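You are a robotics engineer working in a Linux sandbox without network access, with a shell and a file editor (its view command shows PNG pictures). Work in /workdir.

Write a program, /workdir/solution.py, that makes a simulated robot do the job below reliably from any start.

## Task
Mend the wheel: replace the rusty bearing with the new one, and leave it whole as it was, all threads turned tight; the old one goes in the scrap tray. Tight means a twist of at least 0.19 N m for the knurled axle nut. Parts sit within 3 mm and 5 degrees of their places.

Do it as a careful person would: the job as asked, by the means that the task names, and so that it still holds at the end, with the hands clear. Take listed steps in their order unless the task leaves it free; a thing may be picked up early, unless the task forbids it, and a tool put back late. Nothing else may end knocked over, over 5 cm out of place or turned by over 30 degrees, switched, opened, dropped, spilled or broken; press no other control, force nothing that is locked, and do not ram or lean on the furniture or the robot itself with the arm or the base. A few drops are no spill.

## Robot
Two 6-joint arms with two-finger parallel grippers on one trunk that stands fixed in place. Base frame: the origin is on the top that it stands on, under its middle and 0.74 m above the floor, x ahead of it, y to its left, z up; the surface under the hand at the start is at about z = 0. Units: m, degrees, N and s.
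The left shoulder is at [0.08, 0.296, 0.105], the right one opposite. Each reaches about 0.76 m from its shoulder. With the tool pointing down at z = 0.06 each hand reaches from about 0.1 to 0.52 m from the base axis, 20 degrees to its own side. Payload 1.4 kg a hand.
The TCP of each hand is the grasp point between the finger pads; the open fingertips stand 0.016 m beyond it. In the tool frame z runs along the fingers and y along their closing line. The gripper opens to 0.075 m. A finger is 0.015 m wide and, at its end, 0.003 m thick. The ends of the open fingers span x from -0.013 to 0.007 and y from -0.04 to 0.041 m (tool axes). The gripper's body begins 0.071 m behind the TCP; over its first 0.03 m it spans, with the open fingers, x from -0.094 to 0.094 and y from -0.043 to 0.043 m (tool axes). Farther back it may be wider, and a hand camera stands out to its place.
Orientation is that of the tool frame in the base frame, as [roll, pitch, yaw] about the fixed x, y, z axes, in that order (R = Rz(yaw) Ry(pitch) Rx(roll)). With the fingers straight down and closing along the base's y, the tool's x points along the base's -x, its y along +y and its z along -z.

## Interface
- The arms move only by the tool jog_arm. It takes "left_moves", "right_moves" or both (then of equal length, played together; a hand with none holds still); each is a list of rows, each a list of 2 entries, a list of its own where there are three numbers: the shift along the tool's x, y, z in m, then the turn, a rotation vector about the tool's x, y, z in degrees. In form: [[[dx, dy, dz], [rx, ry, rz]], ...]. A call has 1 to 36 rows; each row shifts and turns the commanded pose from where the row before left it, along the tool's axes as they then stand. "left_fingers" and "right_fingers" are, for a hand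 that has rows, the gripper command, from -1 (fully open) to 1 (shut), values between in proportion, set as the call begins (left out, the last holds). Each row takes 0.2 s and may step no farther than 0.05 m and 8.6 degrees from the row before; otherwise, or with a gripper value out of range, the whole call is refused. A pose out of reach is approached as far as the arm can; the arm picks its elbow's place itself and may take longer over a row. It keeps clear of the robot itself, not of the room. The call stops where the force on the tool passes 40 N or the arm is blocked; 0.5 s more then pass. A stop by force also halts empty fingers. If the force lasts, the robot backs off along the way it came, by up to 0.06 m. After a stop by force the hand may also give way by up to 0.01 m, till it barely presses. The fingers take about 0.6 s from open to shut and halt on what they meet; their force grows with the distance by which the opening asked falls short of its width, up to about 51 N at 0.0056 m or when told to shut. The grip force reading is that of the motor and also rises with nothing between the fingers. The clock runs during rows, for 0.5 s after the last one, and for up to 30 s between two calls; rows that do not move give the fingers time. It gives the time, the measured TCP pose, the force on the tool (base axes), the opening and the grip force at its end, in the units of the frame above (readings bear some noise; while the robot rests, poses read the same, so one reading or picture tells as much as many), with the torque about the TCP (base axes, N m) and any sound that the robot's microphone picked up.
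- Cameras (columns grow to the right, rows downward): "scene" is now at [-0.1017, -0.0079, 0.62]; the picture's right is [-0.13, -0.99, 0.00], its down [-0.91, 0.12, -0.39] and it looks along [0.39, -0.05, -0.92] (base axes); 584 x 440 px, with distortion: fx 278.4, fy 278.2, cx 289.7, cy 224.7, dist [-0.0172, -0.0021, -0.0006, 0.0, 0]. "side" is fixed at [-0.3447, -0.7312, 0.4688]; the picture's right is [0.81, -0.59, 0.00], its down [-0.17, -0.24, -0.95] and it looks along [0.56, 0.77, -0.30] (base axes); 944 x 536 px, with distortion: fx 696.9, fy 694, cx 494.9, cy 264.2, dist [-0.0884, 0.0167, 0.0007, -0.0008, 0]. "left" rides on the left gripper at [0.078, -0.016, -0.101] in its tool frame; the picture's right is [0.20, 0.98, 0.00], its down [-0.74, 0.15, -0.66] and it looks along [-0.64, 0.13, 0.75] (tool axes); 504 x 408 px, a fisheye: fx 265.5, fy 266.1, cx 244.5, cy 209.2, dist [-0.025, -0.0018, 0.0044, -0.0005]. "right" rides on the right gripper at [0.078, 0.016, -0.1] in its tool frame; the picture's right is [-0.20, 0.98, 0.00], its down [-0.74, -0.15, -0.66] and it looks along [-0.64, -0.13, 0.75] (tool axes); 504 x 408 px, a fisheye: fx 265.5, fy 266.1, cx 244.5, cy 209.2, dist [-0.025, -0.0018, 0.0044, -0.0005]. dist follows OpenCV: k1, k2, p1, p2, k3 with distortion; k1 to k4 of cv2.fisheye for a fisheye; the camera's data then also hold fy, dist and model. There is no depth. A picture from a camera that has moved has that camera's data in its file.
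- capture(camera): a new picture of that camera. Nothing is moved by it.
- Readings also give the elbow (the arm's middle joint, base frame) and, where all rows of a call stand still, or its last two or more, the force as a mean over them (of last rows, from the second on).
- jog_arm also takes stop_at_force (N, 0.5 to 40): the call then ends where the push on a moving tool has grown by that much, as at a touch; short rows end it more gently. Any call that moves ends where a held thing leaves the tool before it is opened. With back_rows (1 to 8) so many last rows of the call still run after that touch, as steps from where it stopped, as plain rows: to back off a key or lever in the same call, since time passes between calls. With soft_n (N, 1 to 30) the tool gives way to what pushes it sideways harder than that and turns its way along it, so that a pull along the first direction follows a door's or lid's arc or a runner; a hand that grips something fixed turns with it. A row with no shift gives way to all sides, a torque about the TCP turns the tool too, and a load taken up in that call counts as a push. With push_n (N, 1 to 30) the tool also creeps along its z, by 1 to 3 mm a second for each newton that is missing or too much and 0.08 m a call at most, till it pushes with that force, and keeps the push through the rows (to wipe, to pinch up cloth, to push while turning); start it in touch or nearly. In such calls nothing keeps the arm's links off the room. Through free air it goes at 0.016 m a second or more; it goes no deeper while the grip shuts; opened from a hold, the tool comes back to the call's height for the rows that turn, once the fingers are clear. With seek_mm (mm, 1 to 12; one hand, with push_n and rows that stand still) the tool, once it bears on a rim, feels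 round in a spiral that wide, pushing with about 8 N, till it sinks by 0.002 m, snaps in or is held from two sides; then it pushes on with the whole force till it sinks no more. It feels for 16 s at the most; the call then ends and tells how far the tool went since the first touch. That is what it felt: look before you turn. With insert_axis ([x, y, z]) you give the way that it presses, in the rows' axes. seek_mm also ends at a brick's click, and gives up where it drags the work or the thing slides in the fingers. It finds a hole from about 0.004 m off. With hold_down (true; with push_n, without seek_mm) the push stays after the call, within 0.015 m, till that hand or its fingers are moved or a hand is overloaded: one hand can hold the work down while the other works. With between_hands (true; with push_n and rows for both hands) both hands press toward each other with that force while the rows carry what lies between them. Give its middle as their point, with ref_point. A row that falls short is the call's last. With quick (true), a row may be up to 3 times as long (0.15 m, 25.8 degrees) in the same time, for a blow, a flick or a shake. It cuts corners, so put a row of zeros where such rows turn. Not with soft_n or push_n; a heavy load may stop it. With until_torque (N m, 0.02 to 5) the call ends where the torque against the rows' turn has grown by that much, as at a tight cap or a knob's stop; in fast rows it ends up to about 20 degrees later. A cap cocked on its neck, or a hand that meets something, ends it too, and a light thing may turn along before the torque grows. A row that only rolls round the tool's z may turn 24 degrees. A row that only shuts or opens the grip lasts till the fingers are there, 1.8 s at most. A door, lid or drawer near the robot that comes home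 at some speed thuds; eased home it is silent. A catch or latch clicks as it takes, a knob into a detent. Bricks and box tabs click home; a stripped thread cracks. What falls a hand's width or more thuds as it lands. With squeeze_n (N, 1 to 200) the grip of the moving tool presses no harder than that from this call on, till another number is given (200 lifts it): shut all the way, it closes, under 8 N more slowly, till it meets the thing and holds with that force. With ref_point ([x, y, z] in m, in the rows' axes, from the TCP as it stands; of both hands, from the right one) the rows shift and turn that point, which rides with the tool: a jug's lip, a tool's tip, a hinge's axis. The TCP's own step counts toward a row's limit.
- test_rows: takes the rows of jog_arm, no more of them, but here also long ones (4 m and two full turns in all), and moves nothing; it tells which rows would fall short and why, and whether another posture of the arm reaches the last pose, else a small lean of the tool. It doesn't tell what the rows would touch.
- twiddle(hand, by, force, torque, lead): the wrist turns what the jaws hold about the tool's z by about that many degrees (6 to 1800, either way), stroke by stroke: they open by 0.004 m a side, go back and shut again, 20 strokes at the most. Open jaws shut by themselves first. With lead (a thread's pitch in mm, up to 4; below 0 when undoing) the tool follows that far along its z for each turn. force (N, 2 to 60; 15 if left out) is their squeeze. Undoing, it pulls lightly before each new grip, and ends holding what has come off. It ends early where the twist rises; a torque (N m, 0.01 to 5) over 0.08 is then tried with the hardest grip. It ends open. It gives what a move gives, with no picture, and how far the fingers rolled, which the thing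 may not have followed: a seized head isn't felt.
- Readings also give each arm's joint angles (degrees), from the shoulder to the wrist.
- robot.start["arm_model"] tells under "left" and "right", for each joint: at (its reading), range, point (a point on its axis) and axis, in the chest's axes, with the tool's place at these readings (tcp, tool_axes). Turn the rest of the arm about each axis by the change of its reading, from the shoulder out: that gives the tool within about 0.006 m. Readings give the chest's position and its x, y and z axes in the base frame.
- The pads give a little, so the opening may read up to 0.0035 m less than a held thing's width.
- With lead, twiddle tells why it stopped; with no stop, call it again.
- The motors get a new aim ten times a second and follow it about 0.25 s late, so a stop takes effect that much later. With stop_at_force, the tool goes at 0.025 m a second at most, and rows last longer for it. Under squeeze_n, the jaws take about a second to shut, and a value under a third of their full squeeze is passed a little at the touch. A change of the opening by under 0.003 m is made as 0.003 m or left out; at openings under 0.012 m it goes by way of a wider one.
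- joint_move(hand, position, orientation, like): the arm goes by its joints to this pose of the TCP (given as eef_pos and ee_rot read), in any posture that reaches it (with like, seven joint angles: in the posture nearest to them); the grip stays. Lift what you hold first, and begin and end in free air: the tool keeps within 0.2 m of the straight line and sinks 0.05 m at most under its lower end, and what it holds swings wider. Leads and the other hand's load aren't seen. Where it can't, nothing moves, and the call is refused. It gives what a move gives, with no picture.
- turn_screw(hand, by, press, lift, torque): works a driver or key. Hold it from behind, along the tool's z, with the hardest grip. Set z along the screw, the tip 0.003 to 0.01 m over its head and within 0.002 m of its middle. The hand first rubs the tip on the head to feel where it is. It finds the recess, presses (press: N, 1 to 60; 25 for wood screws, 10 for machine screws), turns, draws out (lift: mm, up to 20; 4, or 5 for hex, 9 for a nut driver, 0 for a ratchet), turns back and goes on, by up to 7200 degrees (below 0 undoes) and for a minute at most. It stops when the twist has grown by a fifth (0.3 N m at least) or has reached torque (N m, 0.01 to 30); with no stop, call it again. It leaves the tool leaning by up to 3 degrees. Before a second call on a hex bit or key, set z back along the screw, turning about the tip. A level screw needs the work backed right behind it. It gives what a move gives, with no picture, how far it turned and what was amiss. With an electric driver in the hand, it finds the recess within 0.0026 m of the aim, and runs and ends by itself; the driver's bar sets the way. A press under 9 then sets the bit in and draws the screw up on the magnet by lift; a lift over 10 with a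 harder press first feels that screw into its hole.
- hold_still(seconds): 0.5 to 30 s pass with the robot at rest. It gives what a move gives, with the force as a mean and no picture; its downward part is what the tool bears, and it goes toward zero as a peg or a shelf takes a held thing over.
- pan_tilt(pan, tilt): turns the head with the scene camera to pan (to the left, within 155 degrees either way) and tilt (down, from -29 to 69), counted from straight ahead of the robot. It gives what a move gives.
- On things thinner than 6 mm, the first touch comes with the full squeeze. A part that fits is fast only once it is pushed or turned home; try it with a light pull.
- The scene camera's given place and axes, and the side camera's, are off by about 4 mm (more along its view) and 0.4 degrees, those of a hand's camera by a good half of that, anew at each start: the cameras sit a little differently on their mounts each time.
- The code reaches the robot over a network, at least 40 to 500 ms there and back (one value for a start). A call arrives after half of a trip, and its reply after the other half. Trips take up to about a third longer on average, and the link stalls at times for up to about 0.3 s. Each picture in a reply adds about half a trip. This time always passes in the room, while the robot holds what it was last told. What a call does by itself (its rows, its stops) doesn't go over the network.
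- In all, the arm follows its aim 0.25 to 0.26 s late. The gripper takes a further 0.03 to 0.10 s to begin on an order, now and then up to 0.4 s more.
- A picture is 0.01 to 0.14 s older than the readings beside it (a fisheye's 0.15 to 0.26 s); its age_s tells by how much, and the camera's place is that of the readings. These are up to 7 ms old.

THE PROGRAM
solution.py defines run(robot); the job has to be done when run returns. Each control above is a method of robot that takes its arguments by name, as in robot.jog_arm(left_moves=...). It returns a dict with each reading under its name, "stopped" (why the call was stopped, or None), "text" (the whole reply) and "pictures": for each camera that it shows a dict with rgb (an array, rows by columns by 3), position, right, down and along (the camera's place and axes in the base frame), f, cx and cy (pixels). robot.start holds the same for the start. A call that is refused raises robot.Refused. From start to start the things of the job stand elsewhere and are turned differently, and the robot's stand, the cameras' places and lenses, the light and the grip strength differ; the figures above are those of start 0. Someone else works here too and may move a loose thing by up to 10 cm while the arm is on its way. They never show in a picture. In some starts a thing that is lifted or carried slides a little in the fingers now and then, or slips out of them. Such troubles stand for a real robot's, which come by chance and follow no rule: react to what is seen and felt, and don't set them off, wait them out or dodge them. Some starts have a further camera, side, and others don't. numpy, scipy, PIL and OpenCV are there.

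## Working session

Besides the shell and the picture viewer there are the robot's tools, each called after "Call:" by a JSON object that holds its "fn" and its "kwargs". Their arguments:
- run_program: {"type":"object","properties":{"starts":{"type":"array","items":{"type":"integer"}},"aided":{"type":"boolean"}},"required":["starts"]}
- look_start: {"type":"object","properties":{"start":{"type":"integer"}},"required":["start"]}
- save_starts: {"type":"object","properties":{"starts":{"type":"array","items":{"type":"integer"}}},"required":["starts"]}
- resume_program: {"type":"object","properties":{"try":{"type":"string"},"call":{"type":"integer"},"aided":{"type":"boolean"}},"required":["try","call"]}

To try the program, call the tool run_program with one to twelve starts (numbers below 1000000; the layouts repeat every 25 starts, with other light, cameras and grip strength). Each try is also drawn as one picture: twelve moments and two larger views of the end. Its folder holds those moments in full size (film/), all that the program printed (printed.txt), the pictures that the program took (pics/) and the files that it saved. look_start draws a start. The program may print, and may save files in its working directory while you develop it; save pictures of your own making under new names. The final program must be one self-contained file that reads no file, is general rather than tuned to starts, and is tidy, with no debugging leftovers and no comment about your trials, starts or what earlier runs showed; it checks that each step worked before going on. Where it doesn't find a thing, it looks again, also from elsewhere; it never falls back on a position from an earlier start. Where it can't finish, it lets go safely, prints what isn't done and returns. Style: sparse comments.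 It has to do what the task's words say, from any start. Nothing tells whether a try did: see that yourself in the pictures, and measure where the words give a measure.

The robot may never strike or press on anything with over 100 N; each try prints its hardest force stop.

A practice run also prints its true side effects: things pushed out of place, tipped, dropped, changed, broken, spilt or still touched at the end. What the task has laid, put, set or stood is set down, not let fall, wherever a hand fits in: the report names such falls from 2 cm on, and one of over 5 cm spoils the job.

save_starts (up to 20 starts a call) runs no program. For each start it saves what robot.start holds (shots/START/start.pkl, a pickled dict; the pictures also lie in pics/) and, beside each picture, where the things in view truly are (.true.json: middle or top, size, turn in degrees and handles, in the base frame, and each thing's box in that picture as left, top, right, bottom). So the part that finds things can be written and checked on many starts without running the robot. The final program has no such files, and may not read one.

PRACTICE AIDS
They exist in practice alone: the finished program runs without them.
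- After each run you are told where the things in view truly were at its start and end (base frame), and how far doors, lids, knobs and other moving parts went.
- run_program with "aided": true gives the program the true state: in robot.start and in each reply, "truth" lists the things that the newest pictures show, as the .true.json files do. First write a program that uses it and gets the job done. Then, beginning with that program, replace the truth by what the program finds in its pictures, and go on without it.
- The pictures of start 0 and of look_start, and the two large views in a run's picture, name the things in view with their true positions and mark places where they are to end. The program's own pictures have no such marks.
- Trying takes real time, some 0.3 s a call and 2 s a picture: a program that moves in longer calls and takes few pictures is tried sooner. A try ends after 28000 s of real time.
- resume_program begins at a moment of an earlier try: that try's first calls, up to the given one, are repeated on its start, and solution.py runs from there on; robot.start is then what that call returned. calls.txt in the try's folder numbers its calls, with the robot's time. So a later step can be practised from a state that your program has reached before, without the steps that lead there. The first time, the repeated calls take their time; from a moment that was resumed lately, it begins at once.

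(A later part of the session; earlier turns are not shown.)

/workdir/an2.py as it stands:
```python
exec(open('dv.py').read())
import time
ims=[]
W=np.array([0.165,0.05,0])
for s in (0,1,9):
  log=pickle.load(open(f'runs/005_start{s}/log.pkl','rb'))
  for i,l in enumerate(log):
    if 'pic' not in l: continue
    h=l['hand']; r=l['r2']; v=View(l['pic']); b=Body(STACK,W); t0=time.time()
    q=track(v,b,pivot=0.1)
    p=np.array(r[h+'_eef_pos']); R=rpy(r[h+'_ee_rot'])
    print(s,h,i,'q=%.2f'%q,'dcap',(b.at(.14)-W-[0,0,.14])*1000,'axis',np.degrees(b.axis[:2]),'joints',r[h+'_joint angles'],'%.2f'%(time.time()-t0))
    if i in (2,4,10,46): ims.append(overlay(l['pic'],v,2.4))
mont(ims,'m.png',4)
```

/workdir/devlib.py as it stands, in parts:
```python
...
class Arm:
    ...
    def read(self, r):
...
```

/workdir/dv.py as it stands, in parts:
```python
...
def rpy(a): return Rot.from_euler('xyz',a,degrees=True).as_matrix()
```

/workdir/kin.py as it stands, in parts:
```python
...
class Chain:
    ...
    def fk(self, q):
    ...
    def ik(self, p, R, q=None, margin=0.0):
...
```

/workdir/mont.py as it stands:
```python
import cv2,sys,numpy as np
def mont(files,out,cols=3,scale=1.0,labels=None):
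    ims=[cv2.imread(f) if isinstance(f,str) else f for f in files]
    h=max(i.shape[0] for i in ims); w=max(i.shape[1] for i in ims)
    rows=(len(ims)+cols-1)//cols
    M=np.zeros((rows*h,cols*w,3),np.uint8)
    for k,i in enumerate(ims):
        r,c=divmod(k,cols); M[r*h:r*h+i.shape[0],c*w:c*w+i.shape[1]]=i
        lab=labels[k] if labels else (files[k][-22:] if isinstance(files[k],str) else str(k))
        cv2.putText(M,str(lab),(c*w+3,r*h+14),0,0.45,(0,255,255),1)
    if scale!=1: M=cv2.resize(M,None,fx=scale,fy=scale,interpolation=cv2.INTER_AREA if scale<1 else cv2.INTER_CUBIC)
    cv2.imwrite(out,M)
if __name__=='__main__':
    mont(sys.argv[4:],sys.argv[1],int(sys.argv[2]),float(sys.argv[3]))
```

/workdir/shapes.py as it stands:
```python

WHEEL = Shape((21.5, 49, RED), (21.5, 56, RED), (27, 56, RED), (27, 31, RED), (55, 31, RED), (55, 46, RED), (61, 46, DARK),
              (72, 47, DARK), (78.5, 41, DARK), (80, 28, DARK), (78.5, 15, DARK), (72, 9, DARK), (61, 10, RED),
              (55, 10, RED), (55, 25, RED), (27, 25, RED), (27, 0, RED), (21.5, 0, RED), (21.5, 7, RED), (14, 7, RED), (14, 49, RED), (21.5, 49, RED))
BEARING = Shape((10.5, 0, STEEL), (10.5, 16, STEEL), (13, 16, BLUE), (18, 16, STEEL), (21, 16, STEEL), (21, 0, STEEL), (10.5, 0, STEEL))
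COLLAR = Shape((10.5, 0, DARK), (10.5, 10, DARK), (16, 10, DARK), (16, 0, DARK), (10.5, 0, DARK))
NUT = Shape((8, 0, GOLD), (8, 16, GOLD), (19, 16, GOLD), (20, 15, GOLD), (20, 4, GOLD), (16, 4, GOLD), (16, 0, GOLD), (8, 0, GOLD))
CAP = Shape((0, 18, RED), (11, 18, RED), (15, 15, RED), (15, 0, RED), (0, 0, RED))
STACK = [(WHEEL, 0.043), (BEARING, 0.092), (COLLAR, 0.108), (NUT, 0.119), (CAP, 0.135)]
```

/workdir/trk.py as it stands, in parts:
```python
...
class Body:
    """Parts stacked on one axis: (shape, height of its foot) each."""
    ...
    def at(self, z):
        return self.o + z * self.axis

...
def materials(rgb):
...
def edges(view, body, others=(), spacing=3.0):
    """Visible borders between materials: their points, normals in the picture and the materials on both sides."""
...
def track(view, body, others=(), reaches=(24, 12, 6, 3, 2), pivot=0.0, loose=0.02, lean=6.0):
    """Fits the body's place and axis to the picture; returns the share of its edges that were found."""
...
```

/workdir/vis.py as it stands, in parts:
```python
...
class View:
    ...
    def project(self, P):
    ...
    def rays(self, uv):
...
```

View /workdir/m.png

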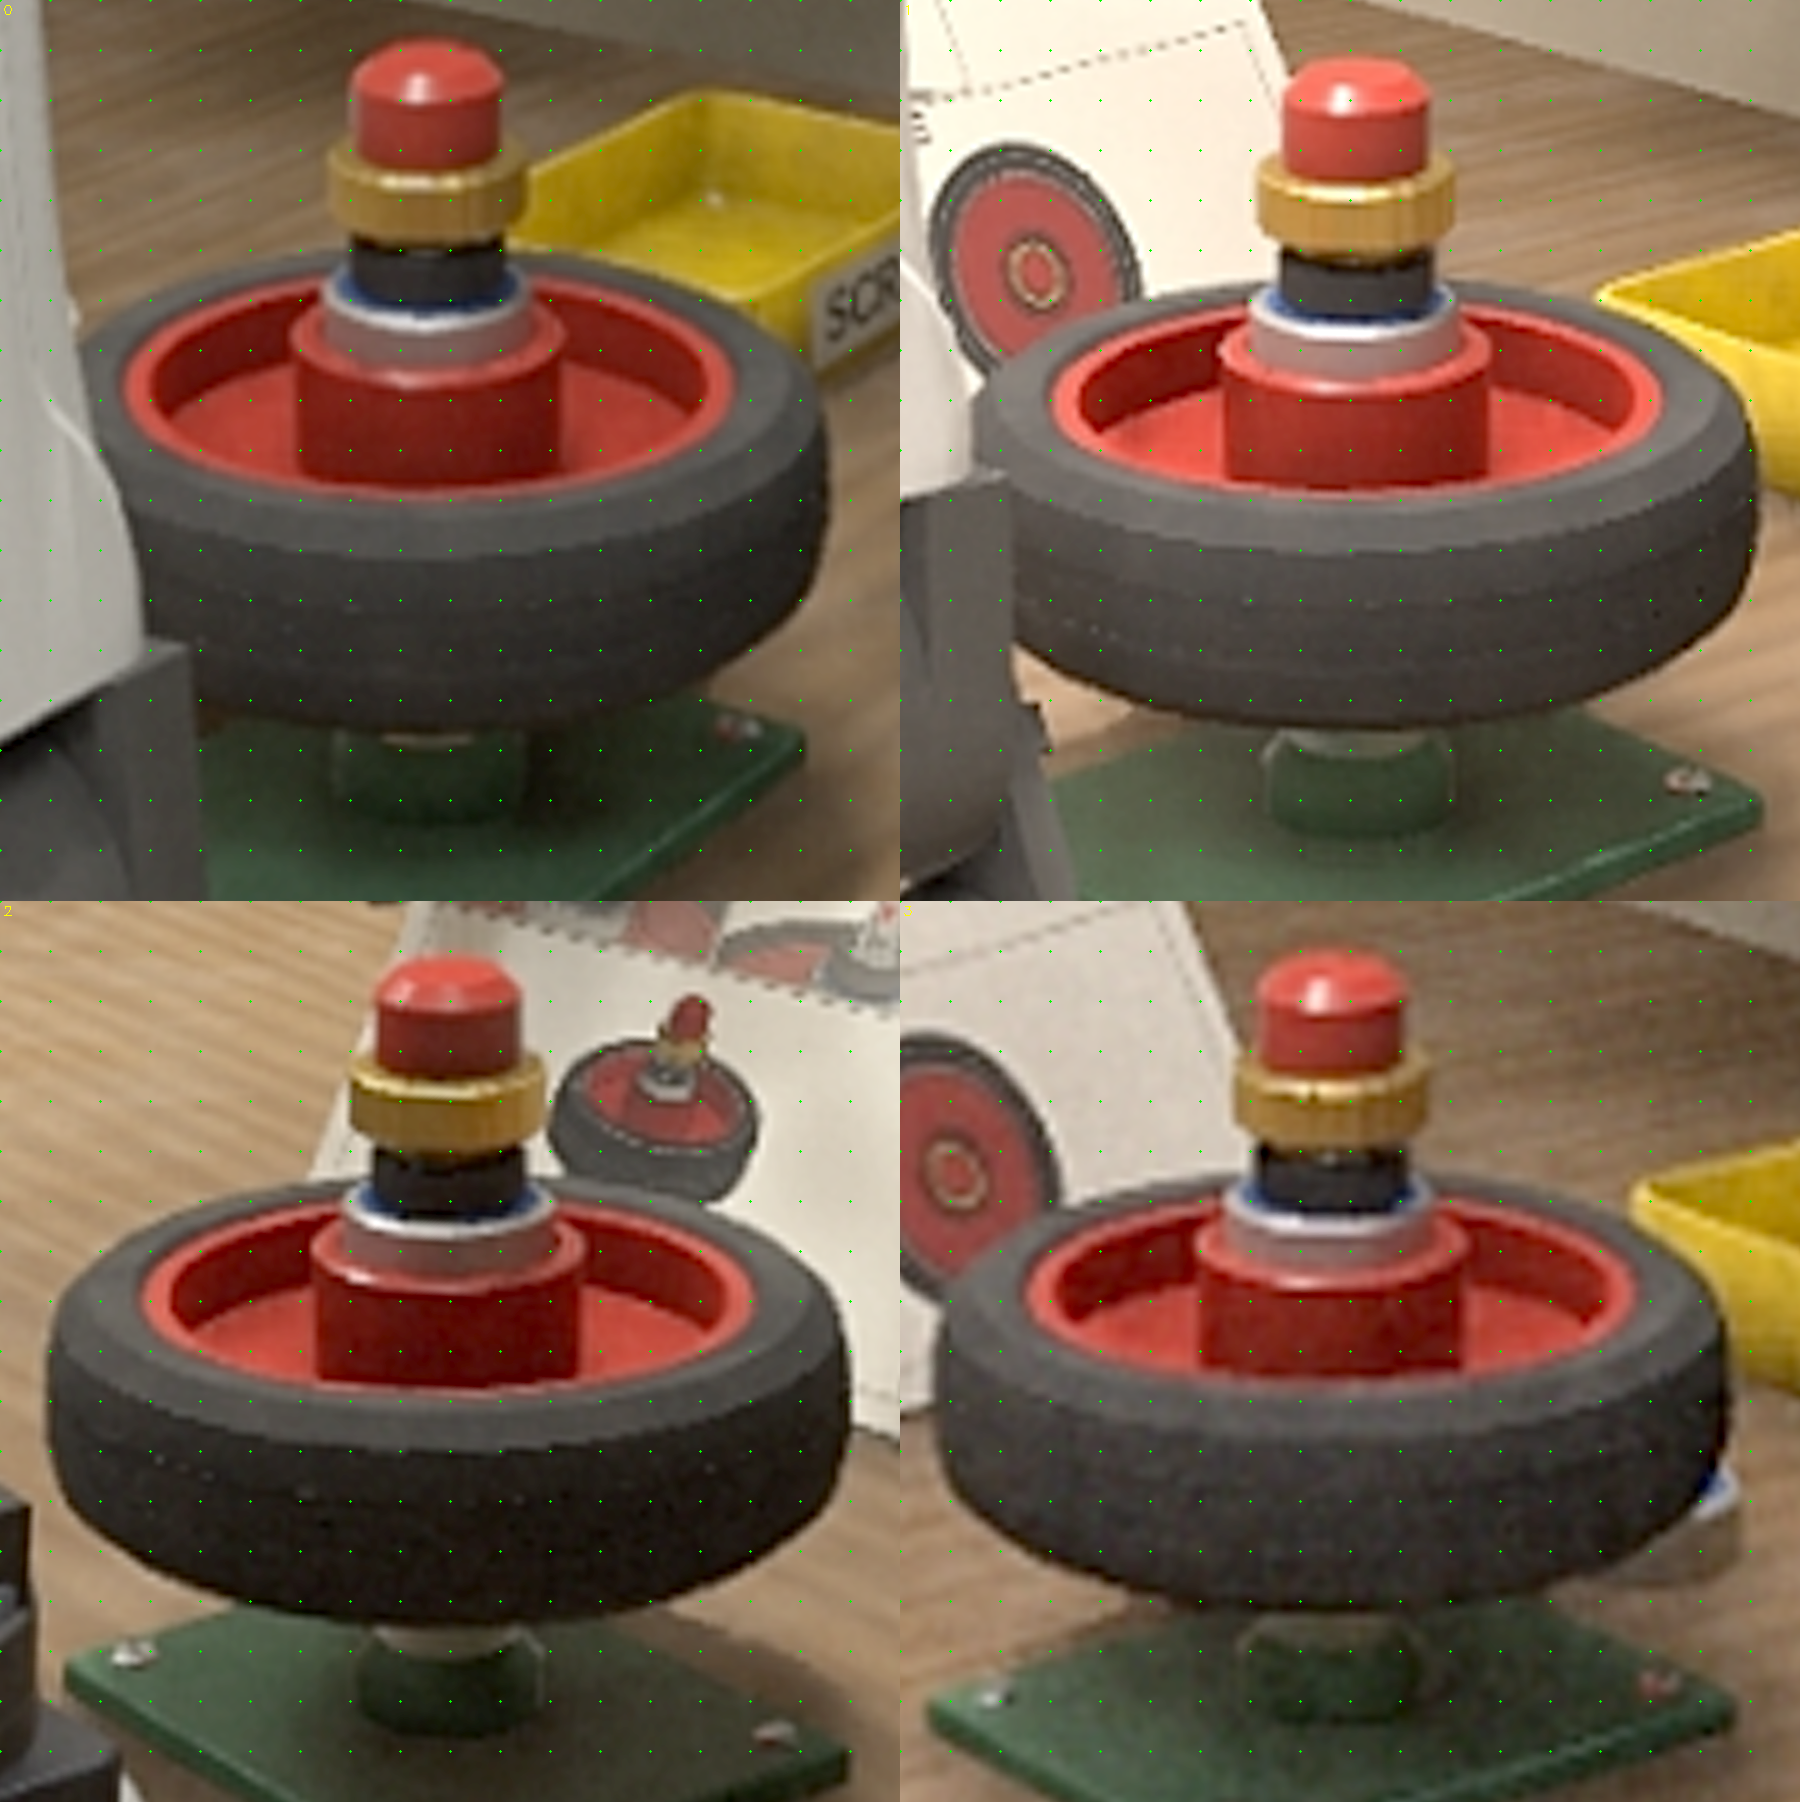

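```bash
cd /workdir; sed -i "s/r=l\['r2'\]/r=l['r']/" an2.py; python3 an2.py | cut -c1-140 | awk 'NR<=34 || NR%3==0'
```

```text
0 left 1 q=0.66 dcap [-3.089 -4.391  3.338] axis [1.719 1.502] joints [40.4, -22.0, 0.0, 105.4, 79.2, 81.9, -24.4] 0.09
0 left 2 q=0.78 dcap [-2.215 -2.856  1.947] axis [1.77  1.509] joints [66.9, -7.5, 0.0, 94.7, 73.8, 89.6, -0.3] 0.10
0 left 3 q=0.78 dcap [-1.717 -3.384  2.698] axis [1.692 1.684] joints [66.9, -20.2, 0.0, 107.5, 58.2, 89.5, -0.1] 0.09
0 left 4 q=0.65 dcap [-1.306 -3.789  2.229] axis [1.669 1.307] joints [66.9, -29.4, 0.0, 119.4, 45.9, 89.4, 0.2] 0.10
0 left 5 q=0.82 dcap [-2.176 -1.567  1.748] axis [1.768 1.496] joints [67.3, -0.8, 0.0, 89.9, 78.4, 90.3, -0.2] 0.10
0 left 6 q=0.77 dcap [ 1.266 -1.087  2.132] axis [1.381 1.367] joints [67.1, -0.9, 0.0, 90.0, 78.3, 96.1, 28.5] 0.10
0 left 7 q=0.84 dcap [-4.484 -1.042  2.187] axis [2.04  1.506] joints [67.4, -0.8, 0.0, 89.9, 78.5, 83.7, -28.4] 0.10
0 left 8 q=0.83 dcap [-2.401 -2.34   2.27 ] axis [1.611 1.572] joints [67.3, -5.9, 0.0, 92.9, 73.8, 89.6, -0.3] 0.10
0 left 9 q=0.79 dcap [-1.196 -0.279  1.417] axis [2.087 1.06 ] joints [67.5, 8.7, 0.0, 84.6, 85.4, 90.0, -0.4] 0.10
0 left 10 q=0.71 dcap [ 1.138 -0.217  2.326] axis [1.338 1.049] joints [63.0, 8.7, 0.0, 84.8, 85.7, 90.4, 34.8] 0.10
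0 left 11 q=0.68 dcap [2.537 0.572 2.132] axis [1.143 0.973] joints [59.5, 3.5, 0.0, 90.4, 85.6, 90.6, 71.3] 0.10
0 left 12 q=0.76 dcap [-0.615 -1.258  2.248] axis [1.429 1.109] joints [61.6, 6.8, 0.0, 86.7, 85.6, 90.6, 35.4] 0.10
0 left 13 q=0.81 dcap [-2.781 -1.397  1.606] axis [1.978 1.131] joints [66.9, 8.4, 0.0, 85.0, 85.6, 90.5, 0.8] 0.10
0 left 14 q=0.76 dcap [-4.142  0.503  1.427] axis [2.102 0.901] joints [71.8, 8.4, 0.0, 85.1, 85.7, 90.1, -34.6] 0.10
0 left 15 q=0.78 dcap [-4.768  2.889  0.968] axis [1.983 0.681] joints [75.2, 3.5, 0.0, 90.6, 85.7, 89.4, -71.0] 0.10
0 left 16 q=0.82 dcap [-0.953 -0.432  1.558] axis [1.892 1.04 ] joints [67.7, 8.8, 0.0, 84.4, 85.7, 89.7, -0.3] 0.10
0 left 17 q=0.80 dcap [-1.568 -2.257  2.248] axis [1.607 1.61 ] joints [67.3, -10.2, 0.0, 94.7, 71.1, 89.5, -0.2] 0.09
0 left 18 q=0.81 dcap [-2.217 -2.903  2.78 ] axis [1.601 1.755] joints [67.3, -10.8, 0.0, 93.4, 70.1, 90.7, 1.0] 0.08
0 left 22 q=0.82 dcap [-2.82  -2.579  1.562] axis [2.055 1.334] joints [67.6, -10.9, 0.0, 95.2, 73.0, 91.3, 0.3] 0.09
0 left 26 q=0.81 dcap [-0.679 -2.263  1.792] axis [1.548 1.44 ] joints [65.8, -9.6, 0.0, 95.1, 70.6, 90.9, -1.4] 0.09
0 left 30 q=0.80 dcap [-2.441 -2.464  2.042] axis [1.519 1.555] joints [66.5, -9.2, 0.0, 93.7, 70.5, 90.1, 1.3] 0.09
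0 left 34 q=0.80 dcap [-1.315 -1.798  1.577] axis [1.634 1.437] joints [67.1, -9.6, 0.0, 94.2, 72.2, 90.7, 0.0] 0.09
0 left 38 q=0.80 dcap [-1.666 -2.003  2.276] axis [1.733 1.62 ] joints [66.9, -9.7, 0.0, 94.3, 71.2, 89.9, -0.6] 0.09
0 right 45 q=0.63 dcap [6.364 7.388 5.971] axis [-1.973 -0.674] joints [57.7, -7.2, 0.0, 94.3, 74.6, 85.7, -14.0] 0.09
0 right 46 q=0.74 dcap [-0.511  9.086  7.613] axis [-1.86  -1.739] joints [72.9, 14.1, 0.0, 70.7, 74.9, 89.4, -0.5] 0.10
0 right 47 q=0.74 dcap [-1.441  9.267  9.248] axis [-0.982 -1.994] joints [73.1, 0.5, 0.0, 91.1, 54.5, 89.7, -0.3] 0.10
0 right 48 q=0.63 dcap [-1.773  8.597 10.698] axis [-0.396 -2.054] joints [73.0, -8.7, 0.0, 106.5, 38.1, 89.9, -0.2] 0.10
0 right 49 q=0.73 dcap [-0.819  7.952  6.427] axis [-2.109 -1.514] joints [73.0, 21.5, 0.0, 62.8, 83.2, 89.6, -0.3] 0.10
0 right 50 q=0.74 dcap [-0.399  9.609  7.94 ] axis [-1.912 -1.781] joints [73.0, 15.2, 0.0, 70.6, 75.3, 89.6, -0.2] 0.10
0 right 51 q=0.74 dcap [0.113 9.097 8.133] axis [-1.609 -1.933] joints [72.8, 13.0, 0.0, 70.8, 73.5, 89.6, 0.9] 0.09
0 right 55 q=0.73 dcap [-0.773  9.49   9.102] axis [-1.513 -1.901] joints [74.4, 10.8, 0.0, 74.3, 72.3, 89.5, -1.0] 0.09
0 right 59 q=0.72 dcap [0.406 9.143 8.288] axis [-1.251 -1.584] joints [73.4, 9.5, 0.0, 74.8, 71.9, 88.8, 0.7] 0.09
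0 right 63 q=0.74 dcap [-0.139  9.256  8.299] axis [-1.551 -1.645] joints [74.4, 9.8, 0.0, 74.8, 71.8, 90.9, -1.3] 0.10
0 right 67 q=0.74 dcap [-0.269  9.413  7.256] axis [-1.565 -1.993] joints [72.4, 10.2, 0.0, 73.6, 71.8, 90.6, 0.5] 0.09
1 left 1 q=0.62 dcap [ -0.968 -11.793  11.29 ] axis [-0.578  3.475] joints [40.3, -21.9, 0.0, 105.8, 78.8, 82.1, -24.5] 0.09
1 left 4 q=0.10 dcap [ 18.019 -32.885 -21.542] axis [-2.525  6.624] joints [67.2, -29.7, 0.0, 119.6, 45.9, 90.5, -0.1] 0.09
1 left 7 q=0.77 dcap [-10.965 -13.277   5.123] axis [0.606 3.628] joints [67.0, -0.9, 0.0, 89.9, 78.4, 83.9, -28.5] 0.10
1 left 10 q=0.77 dcap [ -8.798 -10.978   3.68 ] axis [-0.393  3.469] joints [62.6, 8.5, 0.0, 84.9, 85.6, 90.0, 34.4] 0.10
1 left 13 q=0.82 dcap [-10.995 -11.583   2.936] axis [0.087 3.581] joints [66.8, 8.5, 0.0, 84.5, 85.6, 90.2, 0.8] 0.12
1 left 16 q=0.83 dcap [ -9.569 -10.097   2.742] axis [0.023 3.51 ] joints [67.8, 8.8, 0.0, 84.3, 85.6, 89.6, -0.4] 0.11
1 left 22 q=0.80 dcap [-10.893 -14.8     7.775] axis [0.758 4.306] joints [67.3, -11.2, 0.0, 95.0, 72.7, 90.6, 0.0] 0.10
1 left 34 q=0.82 dcap [ -9.752 -14.072   7.511] axis [0.582 4.47 ] joints [67.0, -9.4, 0.0, 94.1, 72.3, 90.6, -0.1] 0.11
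1 right 46 q=0.06 dcap [ 9.69  -6.913  0.187] axis [8.003 6.936] joints [72.7, 13.5, 0.0, 71.8, 74.0, 89.2, -1.1] 0.11
1 right 49 q=0.05 dcap [ 8.547 -5.142 -3.44 ] axis [10.075 -6.509] joints [72.8, 21.3, 0.0, 63.0, 83.1, 89.4, -0.7] 0.11
1 right 55 q=0.07 dcap [  1.875 -17.948   3.486] axis [5.443 4.32 ] joints [74.2, 11.4, 0.0, 74.0, 72.6, 89.5, -0.7] 0.10
1 right 67 q=0.07 dcap [  1.065 -24.321   8.159] axis [3.509 3.245] joints [72.6, 10.1, 0.0, 73.7, 71.7, 90.6, 0.9] 0.11
9 left 2 q=0.83 dcap [ -6.928 -13.722   7.054] axis [-0.346  3.152] joints [67.1, -7.1, 0.0, 94.4, 73.9, 89.5, -0.5] 0.12
9 left 5 q=0.89 dcap [ -7.487 -12.769   5.578] axis [-0.493  2.925] joints [67.0, -0.7, 0.0, 90.1, 78.3, 89.5, -0.6] 0.13
9 left 8 q=0.84 dcap [ -7.055 -13.451   6.934] axis [-0.451  3.228] joints [67.1, -5.7, 0.0, 92.7, 74.0, 89.4, -0.7] 0.12
9 left 11 q=0.79 dcap [ -3.103 -13.808   4.504] axis [-0.974  2.74 ] joints [59.3, 3.4, 0.0, 90.5, 85.6, 90.6, 71.0] 0.13
9 left 14 q=0.83 dcap [-9.249 -9.975  4.596] axis [-0.307  2.775] joints [72.1, 8.6, 0.0, 85.0, 85.6, 90.1, -34.3] 0.11
9 left 17 q=0.83 dcap [ -6.449 -13.837   7.747] axis [-0.184  3.343] joints [67.5, -10.2, 0.0, 94.7, 71.0, 90.2, -0.3] 0.10
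9 left 26 q=0.84 dcap [ -5.415 -13.256   7.131] axis [-0.414  3.167] joints [65.7, -9.6, 0.0, 94.9, 70.9, 90.6, -1.2] 0.10
9 left 38 q=0.85 dcap [ -7.892 -14.153   8.021] axis [-0.241  3.465] joints [67.2, -9.6, 0.0, 94.4, 71.0, 90.5, -0.2] 0.09
9 right 47 q=0.06 dcap [ -4.412 -13.968   3.447] axis [-1.076  3.502] joints [73.4, 0.3, 0.0, 91.4, 54.2, 90.3, -0.2] 0.10
9 right 50 q=0.07 dcap [  1.374 -11.308  -3.037] axis [-1.561  5.598] joints [73.1, 15.2, 0.0, 70.3, 75.3, 89.9, -0.2] 0.09
9 right 59 q=0.07 dcap [ -4.242 -18.392   5.114] axis [2.808 3.949] joints [73.4, 9.6, 0.0, 74.9, 71.9, 89.0, 0.5] 0.09
9 right 71 q=0.07 dcap [  1.423 -13.173   0.179] axis [-2.097  4.559] joints [73.3, 10.4, 0.0, 73.5, 71.5, 90.3, -0.4] 0.09
```

View /workdir/m.png

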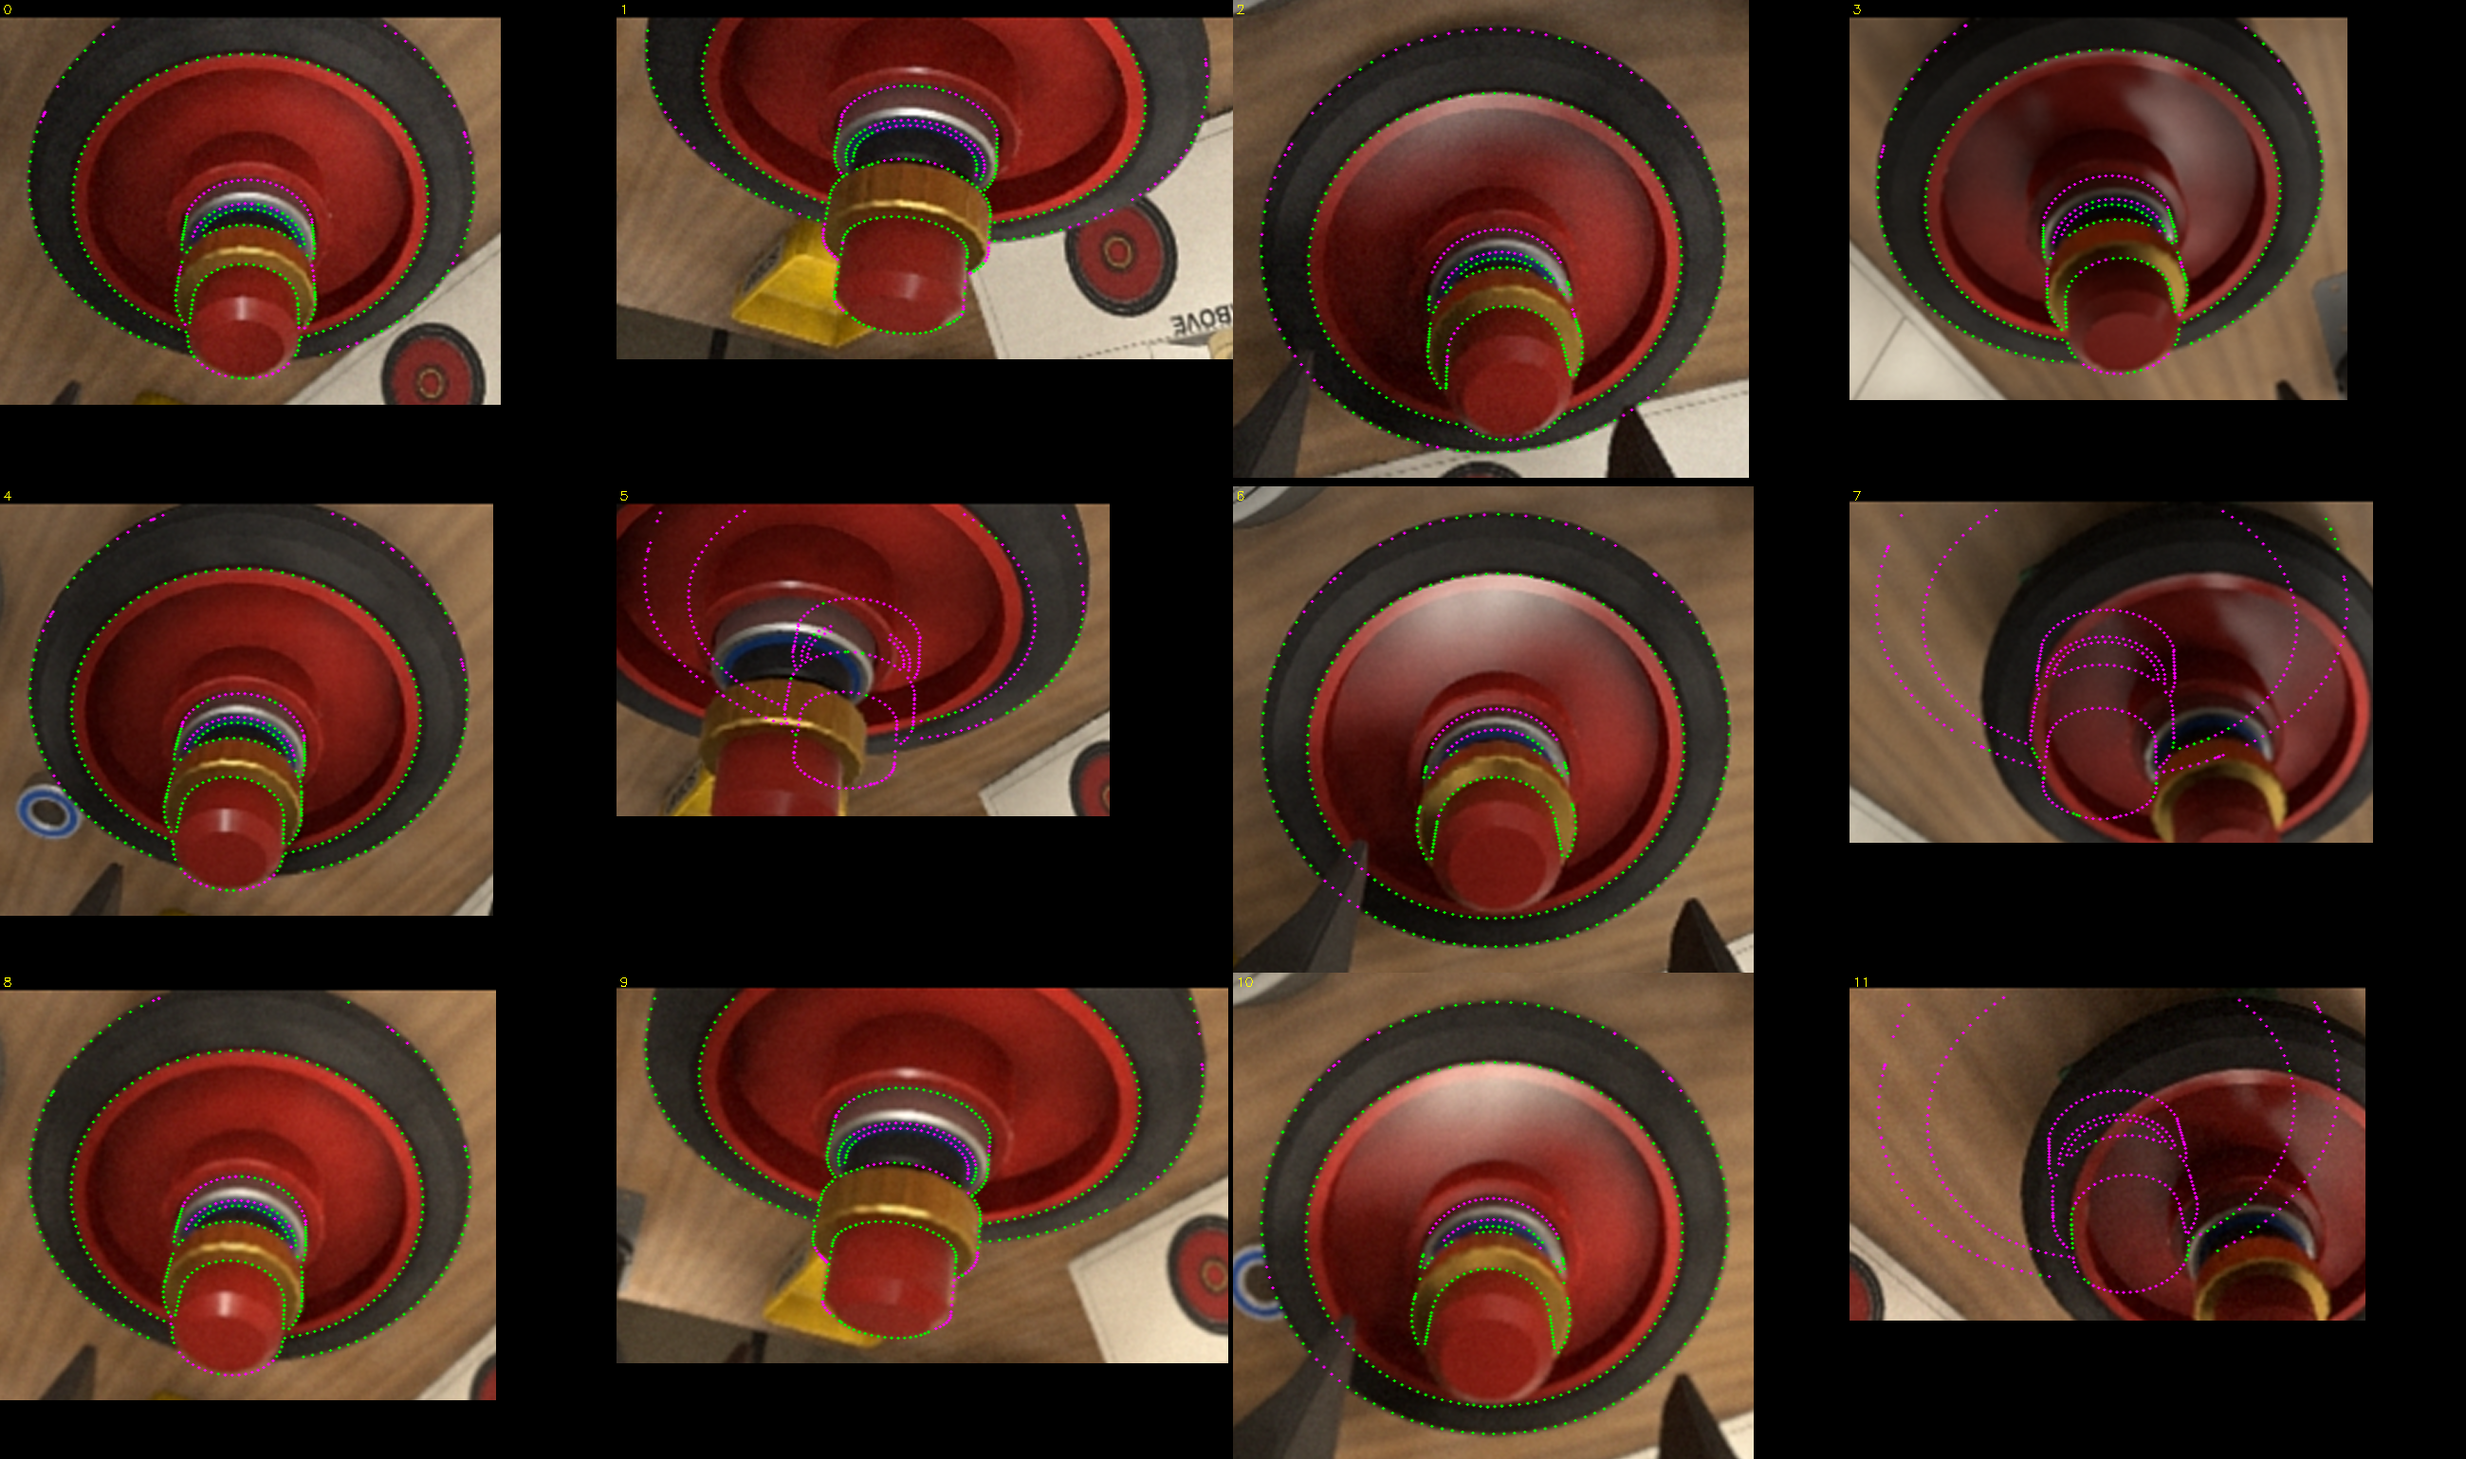

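```bash
cd /workdir; cat >> trk.py <<'E'


def search(view, body, others=(), span=75, pivot=0.0, depths=(0.92, 1.0, 1.08)):
    """Slides the body across the picture to where its borders match best; returns that match."""
    like = view.likeness()
    h, w = like.shape[:2]
    grid = np.arange(-span, span + 1, 2.0)
    shifts = np.stack(np.meshgrid(grid, grid), -1).reshape(-1, 2)
    centre, best = body.at(pivot), (-1, None)
    for depth in depths:
        c = view.o + (centre - view.o) * depth
        P, n, a, b = edges(view, Body(body.parts, c - pivot * body.axis, body.axis), others, spacing=5.0)
        if len(P) < 8:
            continue
        uv, score = view.project(P), 0
        for s in (-1, 1):
            ij = np.rint(uv + s * 2.2 * n + shifts[:, None]).astype(int)
            x, y = np.clip(ij[..., 0], 0, w - 1), np.clip(ij[..., 1], 0, h - 1)
            score = score + s * (like[y, x, b] - like[y, x, a])
        score = np.clip(score, -0.3, 1).mean(1)
        if score.max() > best[0]:
            best = score.max(), view.o + view.rays(view.project(c) + shifts[score.argmax()]) * np.linalg.norm(c - view.o)
    if best[1] is not None:
        body.o = best[1] - pivot * body.axis
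    return float(best[0])
E
cat >> vis.py <<'E'

    def likeness(self):
        if not hasattr(self, 'like'):
            self.like = materials(self.rgb)
        return self.like
E
cat > an2.py <<'E'
exec(open('dv.py').read())
import time
from scipy.optimize import least_squares
W=np.array([0.165,0.05,0])
allobs={}
for s in (0,1,9):
  log=pickle.load(open(f'runs/005_start{s}/log.pkl','rb'))
  d=pickle.load(open(f'shots/{s}/start.pkl','rb'))
  for h in ('left','right'):
    c=Chain(d['arm_model'][h],np.array([0,0,.105])); obs=[]; qp=None; dirn=np.zeros(6)
    for i,l in enumerate(log):
      if l['hand']!=h: continue
      r=l['r']; qr=np.radians(np.array(r[h+'_joint angles'])[c.idx])
      if qp is not None: dirn=np.clip(dirn+np.degrees(qr-qp)/0.15,-1,1)
      qp=qr
      if 'pic' not in l: continue
      v=View(l['pic']); b=Body(STACK,W); t0=time.time()
      sc=search(v,b,pivot=0.1); q=track(v,b,pivot=0.1,reaches=(12,6,3,2,2))
      p=np.array(r[h+'_eef_pos']); R=rpy(r[h+'_ee_rot'])
      qq=c.ik(p,R,qr)[0]; p,R=c.fk(qq)[:2]
      obs.append((qq,R.T@(b.at(.12)-p),R.T@b.axis,q,dirn.copy(),sc,l['pic'],b))
    allobs[s,h]=obs
    def res(x,full=False):
        out=[]
        for qq,pt,ax,q,dirn,*_ in obs:
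            p,R,J,pts=c.fk(qq)
            g=J[:3].T@np.array([0,0,-1.])
            p,R=c.fk(qq+np.radians(x[:6]+x[6:12]*dirn*BL+x[12]*g*np.array([0,1,1,1,1,0])*SG))[:2]
            out.append(np.r_[(p+R@(pt+x[13:16]/1000)-W-[0,0,.12])*1000/0.5,np.degrees((R@ax)[:2])/0.25])
        out=np.array(out)
        if full: return out*[.5,.5,.5,.25,.25]
        return np.r_[out.ravel(),x[:6]/2,x[6:12]/.3,x[12]/5,x[13:16]/2]
    print(s,h,'minq %.2f minsearch %.2f'%(min(o[3] for o in obs),min(o[5] for o in obs)),'t %.2f'%(time.time()-t0))
    for BL,SG in ((0,0),(1,0),(1,1)):
        x=least_squares(res,np.zeros(16)).x
        print('  ',x[:6].round(2),x[6:12].round(2),x[12].round(2),x[13:].round(1),'rms',np.sqrt((res(x,True)**2).mean(0)).round(2))
pickle.dump({k:[(o[6],o[7].o,o[7].axis) for o in v] for k,v in allobs.items()},open('obs.pkl','wb'))
E
python3 an2.py
```

```text
0 left minq 0.64 minsearch 0.58 t 0.36
   [ 1.39  1.02  0.36 -0.85  2.04 -0.25] [-0.  0.  0.  0. -0. -0.] 0.0 [ 3.2  1.4 -5. ] rms [0.77 0.48 0.65 0.28 0.31]
   [ 1.41  0.9   0.03 -0.38  2.03 -0.41] [-0.16  0.04  0.02 -0.13 -0.04 -0.14] -0.0 [ 2.7  1.1 -3. ] rms [0.53 0.36 0.6  0.24 0.24]
   [ 1.43  0.74 -0.45 -0.1   2.04 -0.36] [-0.16  0.04  0.01 -0.11 -0.05 -0.15] 0.66 [ 2.7  1.2 -1.7] rms [0.54 0.34 0.63 0.25 0.22]
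0 right minq 0.62 minsearch 0.60 t 0.48
   [-1.33  0.96  0.3   0.97 -2.   -2.32] [ 0.  0.  0.  0. -0.  0.] -0.0 [ 2.8  0.3 -1.3] rms [0.56 0.46 0.49 0.13 0.15]
   [-1.31  0.81  0.4   1.02 -2.11 -2.57] [-0.12 -0.    0.02  0.01 -0.05 -0.17] 0.0 [ 2.2  0.3 -0.8] rms [0.22 0.44 0.52 0.12 0.14]
   [-1.29  0.53  0.11  1.18 -2.09 -2.52] [-0.12  0.    0.01  0.   -0.05 -0.17] 0.6 [1.9 0.2 0.2] rms [0.22 0.43 0.52 0.12 0.14]
1 left minq 0.63 minsearch 0.50 t 0.41
   [-1.81  1.88  0.21  1.36  1.38 -2.5 ] [-0.  0. -0.  0.  0. -0.] -0.0 [ 0.4 -1.5 -4.5] rms [0.9  0.86 0.79 0.24 0.31]
   [-1.8   1.8  -0.08  1.73  1.35 -2.77] [-0.1  -0.08  0.05 -0.08 -0.1  -0.05] -0.0 [-0.2 -1.5 -2.8] rms [0.75 0.81 0.69 0.21 0.25]
   [-1.76  1.2  -2.16  2.91  1.41 -2.52] [-0.11 -0.05  0.   -0.02 -0.13 -0.12] 2.78 [ 0.1 -1.4  2.6] rms [0.65 0.74 0.49 0.19 0.22]
1 right minq 0.58 minsearch 0.45 t 0.36
   [-2.55  1.31  0.65  3.49  0.32 -2.07] [ 0. -0.  0. -0.  0.  0.] -0.0 [ 1.5  0.8 -5.5] rms [0.67 0.62 0.57 0.11 0.16]
   [-2.46  1.06  0.84  3.56  0.35 -2.03] [-0.05 -0.05  0.03  0.03  0.02 -0.07] -0.0 [ 0.5  0.3 -4.8] rms [0.62 0.53 0.48 0.1  0.14]
   [-2.35  0.13 -0.    4.03  0.43 -1.85] [-0.06 -0.03  0.    0.04  0.02 -0.09] 1.89 [-0.6 -0.3 -1.7] rms [0.6  0.48 0.36 0.11 0.15]
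9 left minq 0.66 minsearch 0.52 t 0.36
   [-1.52  0.83  1.13  1.01  0.52 -1.1 ] [-0.  0. -0. -0.  0.  0.] -0.0 [-0.8  1.9 -3.3] rms [0.86 0.67 0.51 0.18 0.23]
   [-1.5   0.74  0.76  1.49  0.52 -1.22] [-0.12 -0.01  0.03 -0.1  -0.04  0.05] -0.0 [-1.3  1.8 -1.2] rms [0.64 0.69 0.5  0.16 0.15]
   [-1.47  0.31 -0.65  2.27  0.56 -1.08] [-0.13  0.01  0.   -0.05 -0.07 -0.01] 1.96 [-1.2  1.9  2.4] rms [0.58 0.59 0.49 0.16 0.08]
9 right minq 0.54 minsearch 0.38 t 0.42
   [-3.27  1.46  0.61  4.87  1.92 -1.23] [-0.  0.  0. -0.  0. -0.] -0.0 [-3.9  1.8 -2.3] rms [0.75 0.73 1.25 0.09 0.16]
   [-3.21  1.17  0.77  5.01  1.98 -1.07] [-0.05 -0.13  0.02 -0.03 -0.01  0.12] -0.0 [-5.1  1.6 -1.1] rms [0.65 0.68 1.   0.09 0.14]
   [-3.09  0.25 -0.05  5.48  2.06 -0.89] [-0.06 -0.11 -0.01 -0.02 -0.01  0.1 ] 1.84 [-6.3  1.1  1.9] rms [0.63 0.66 0.82 0.12 0.18]
```

```bash
cd /workdir; python3 - <<'E'
exec(open('dv.py').read())
ims=[]
for h in ('left','right'):
    A=[];M=[]
    for s in range(40):
        d=pickle.load(open(f'shots/{s}/start.pkl','rb')); pic=d['pictures'][h]; v=View(pic)
        p=np.array(d[h+'_eef_pos']); R=rpy(d[h+'_ee_rot'])
        M.append(np.r_[R.T@(v.o-p)*1000,(R.T@v.R).T.ravel(),v.f,v.c])
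        A.append(pic['rgb'].astype(float))
    print(np.mean(M,0),'\n',np.std(M,0))
    m=np.median(A,0); m=(255*(m/255)**0.6).astype(np.uint8)
    ims.append(cv2.resize(m[130:408,40:460,::-1],None,fx=2.2,fy=2.2,interpolation=cv2.INTER_CUBIC))
for s in (3,6):
    m=cv2.imread(f'shots/{s}/pics/000_right.png'); m=(255*(m/255)**0.6).astype(np.uint8)
    ims.append(cv2.resize(m[130:408,40:460],None,fx=2.2,fy=2.2,interpolation=cv2.INTER_CUBIC))
mont(ims,'m.png',2)
E
```

```text
[  78.168  -16.23  -100.5      0.203    0.979    0.      -0.738    0.153   -0.657   -0.643    0.133    0.754  265.5    266.1    244.5    209.2  ] 
 [0.474 0.478 0.224 0.001 0.    0.001 0.001 0.001 0.001 0.001 0.001 0.001 0.    0.    0.    0.   ]
[  78.157   16.197 -101.041   -0.203    0.979   -0.      -0.738   -0.153   -0.657   -0.643   -0.133    0.754  265.5    266.1    244.5    209.2  ] 
 [0.419 0.44  0.188 0.001 0.    0.001 0.001 0.001 0.001 0.001 0.001 0.001 0.    0.    0.    0.   ]
```

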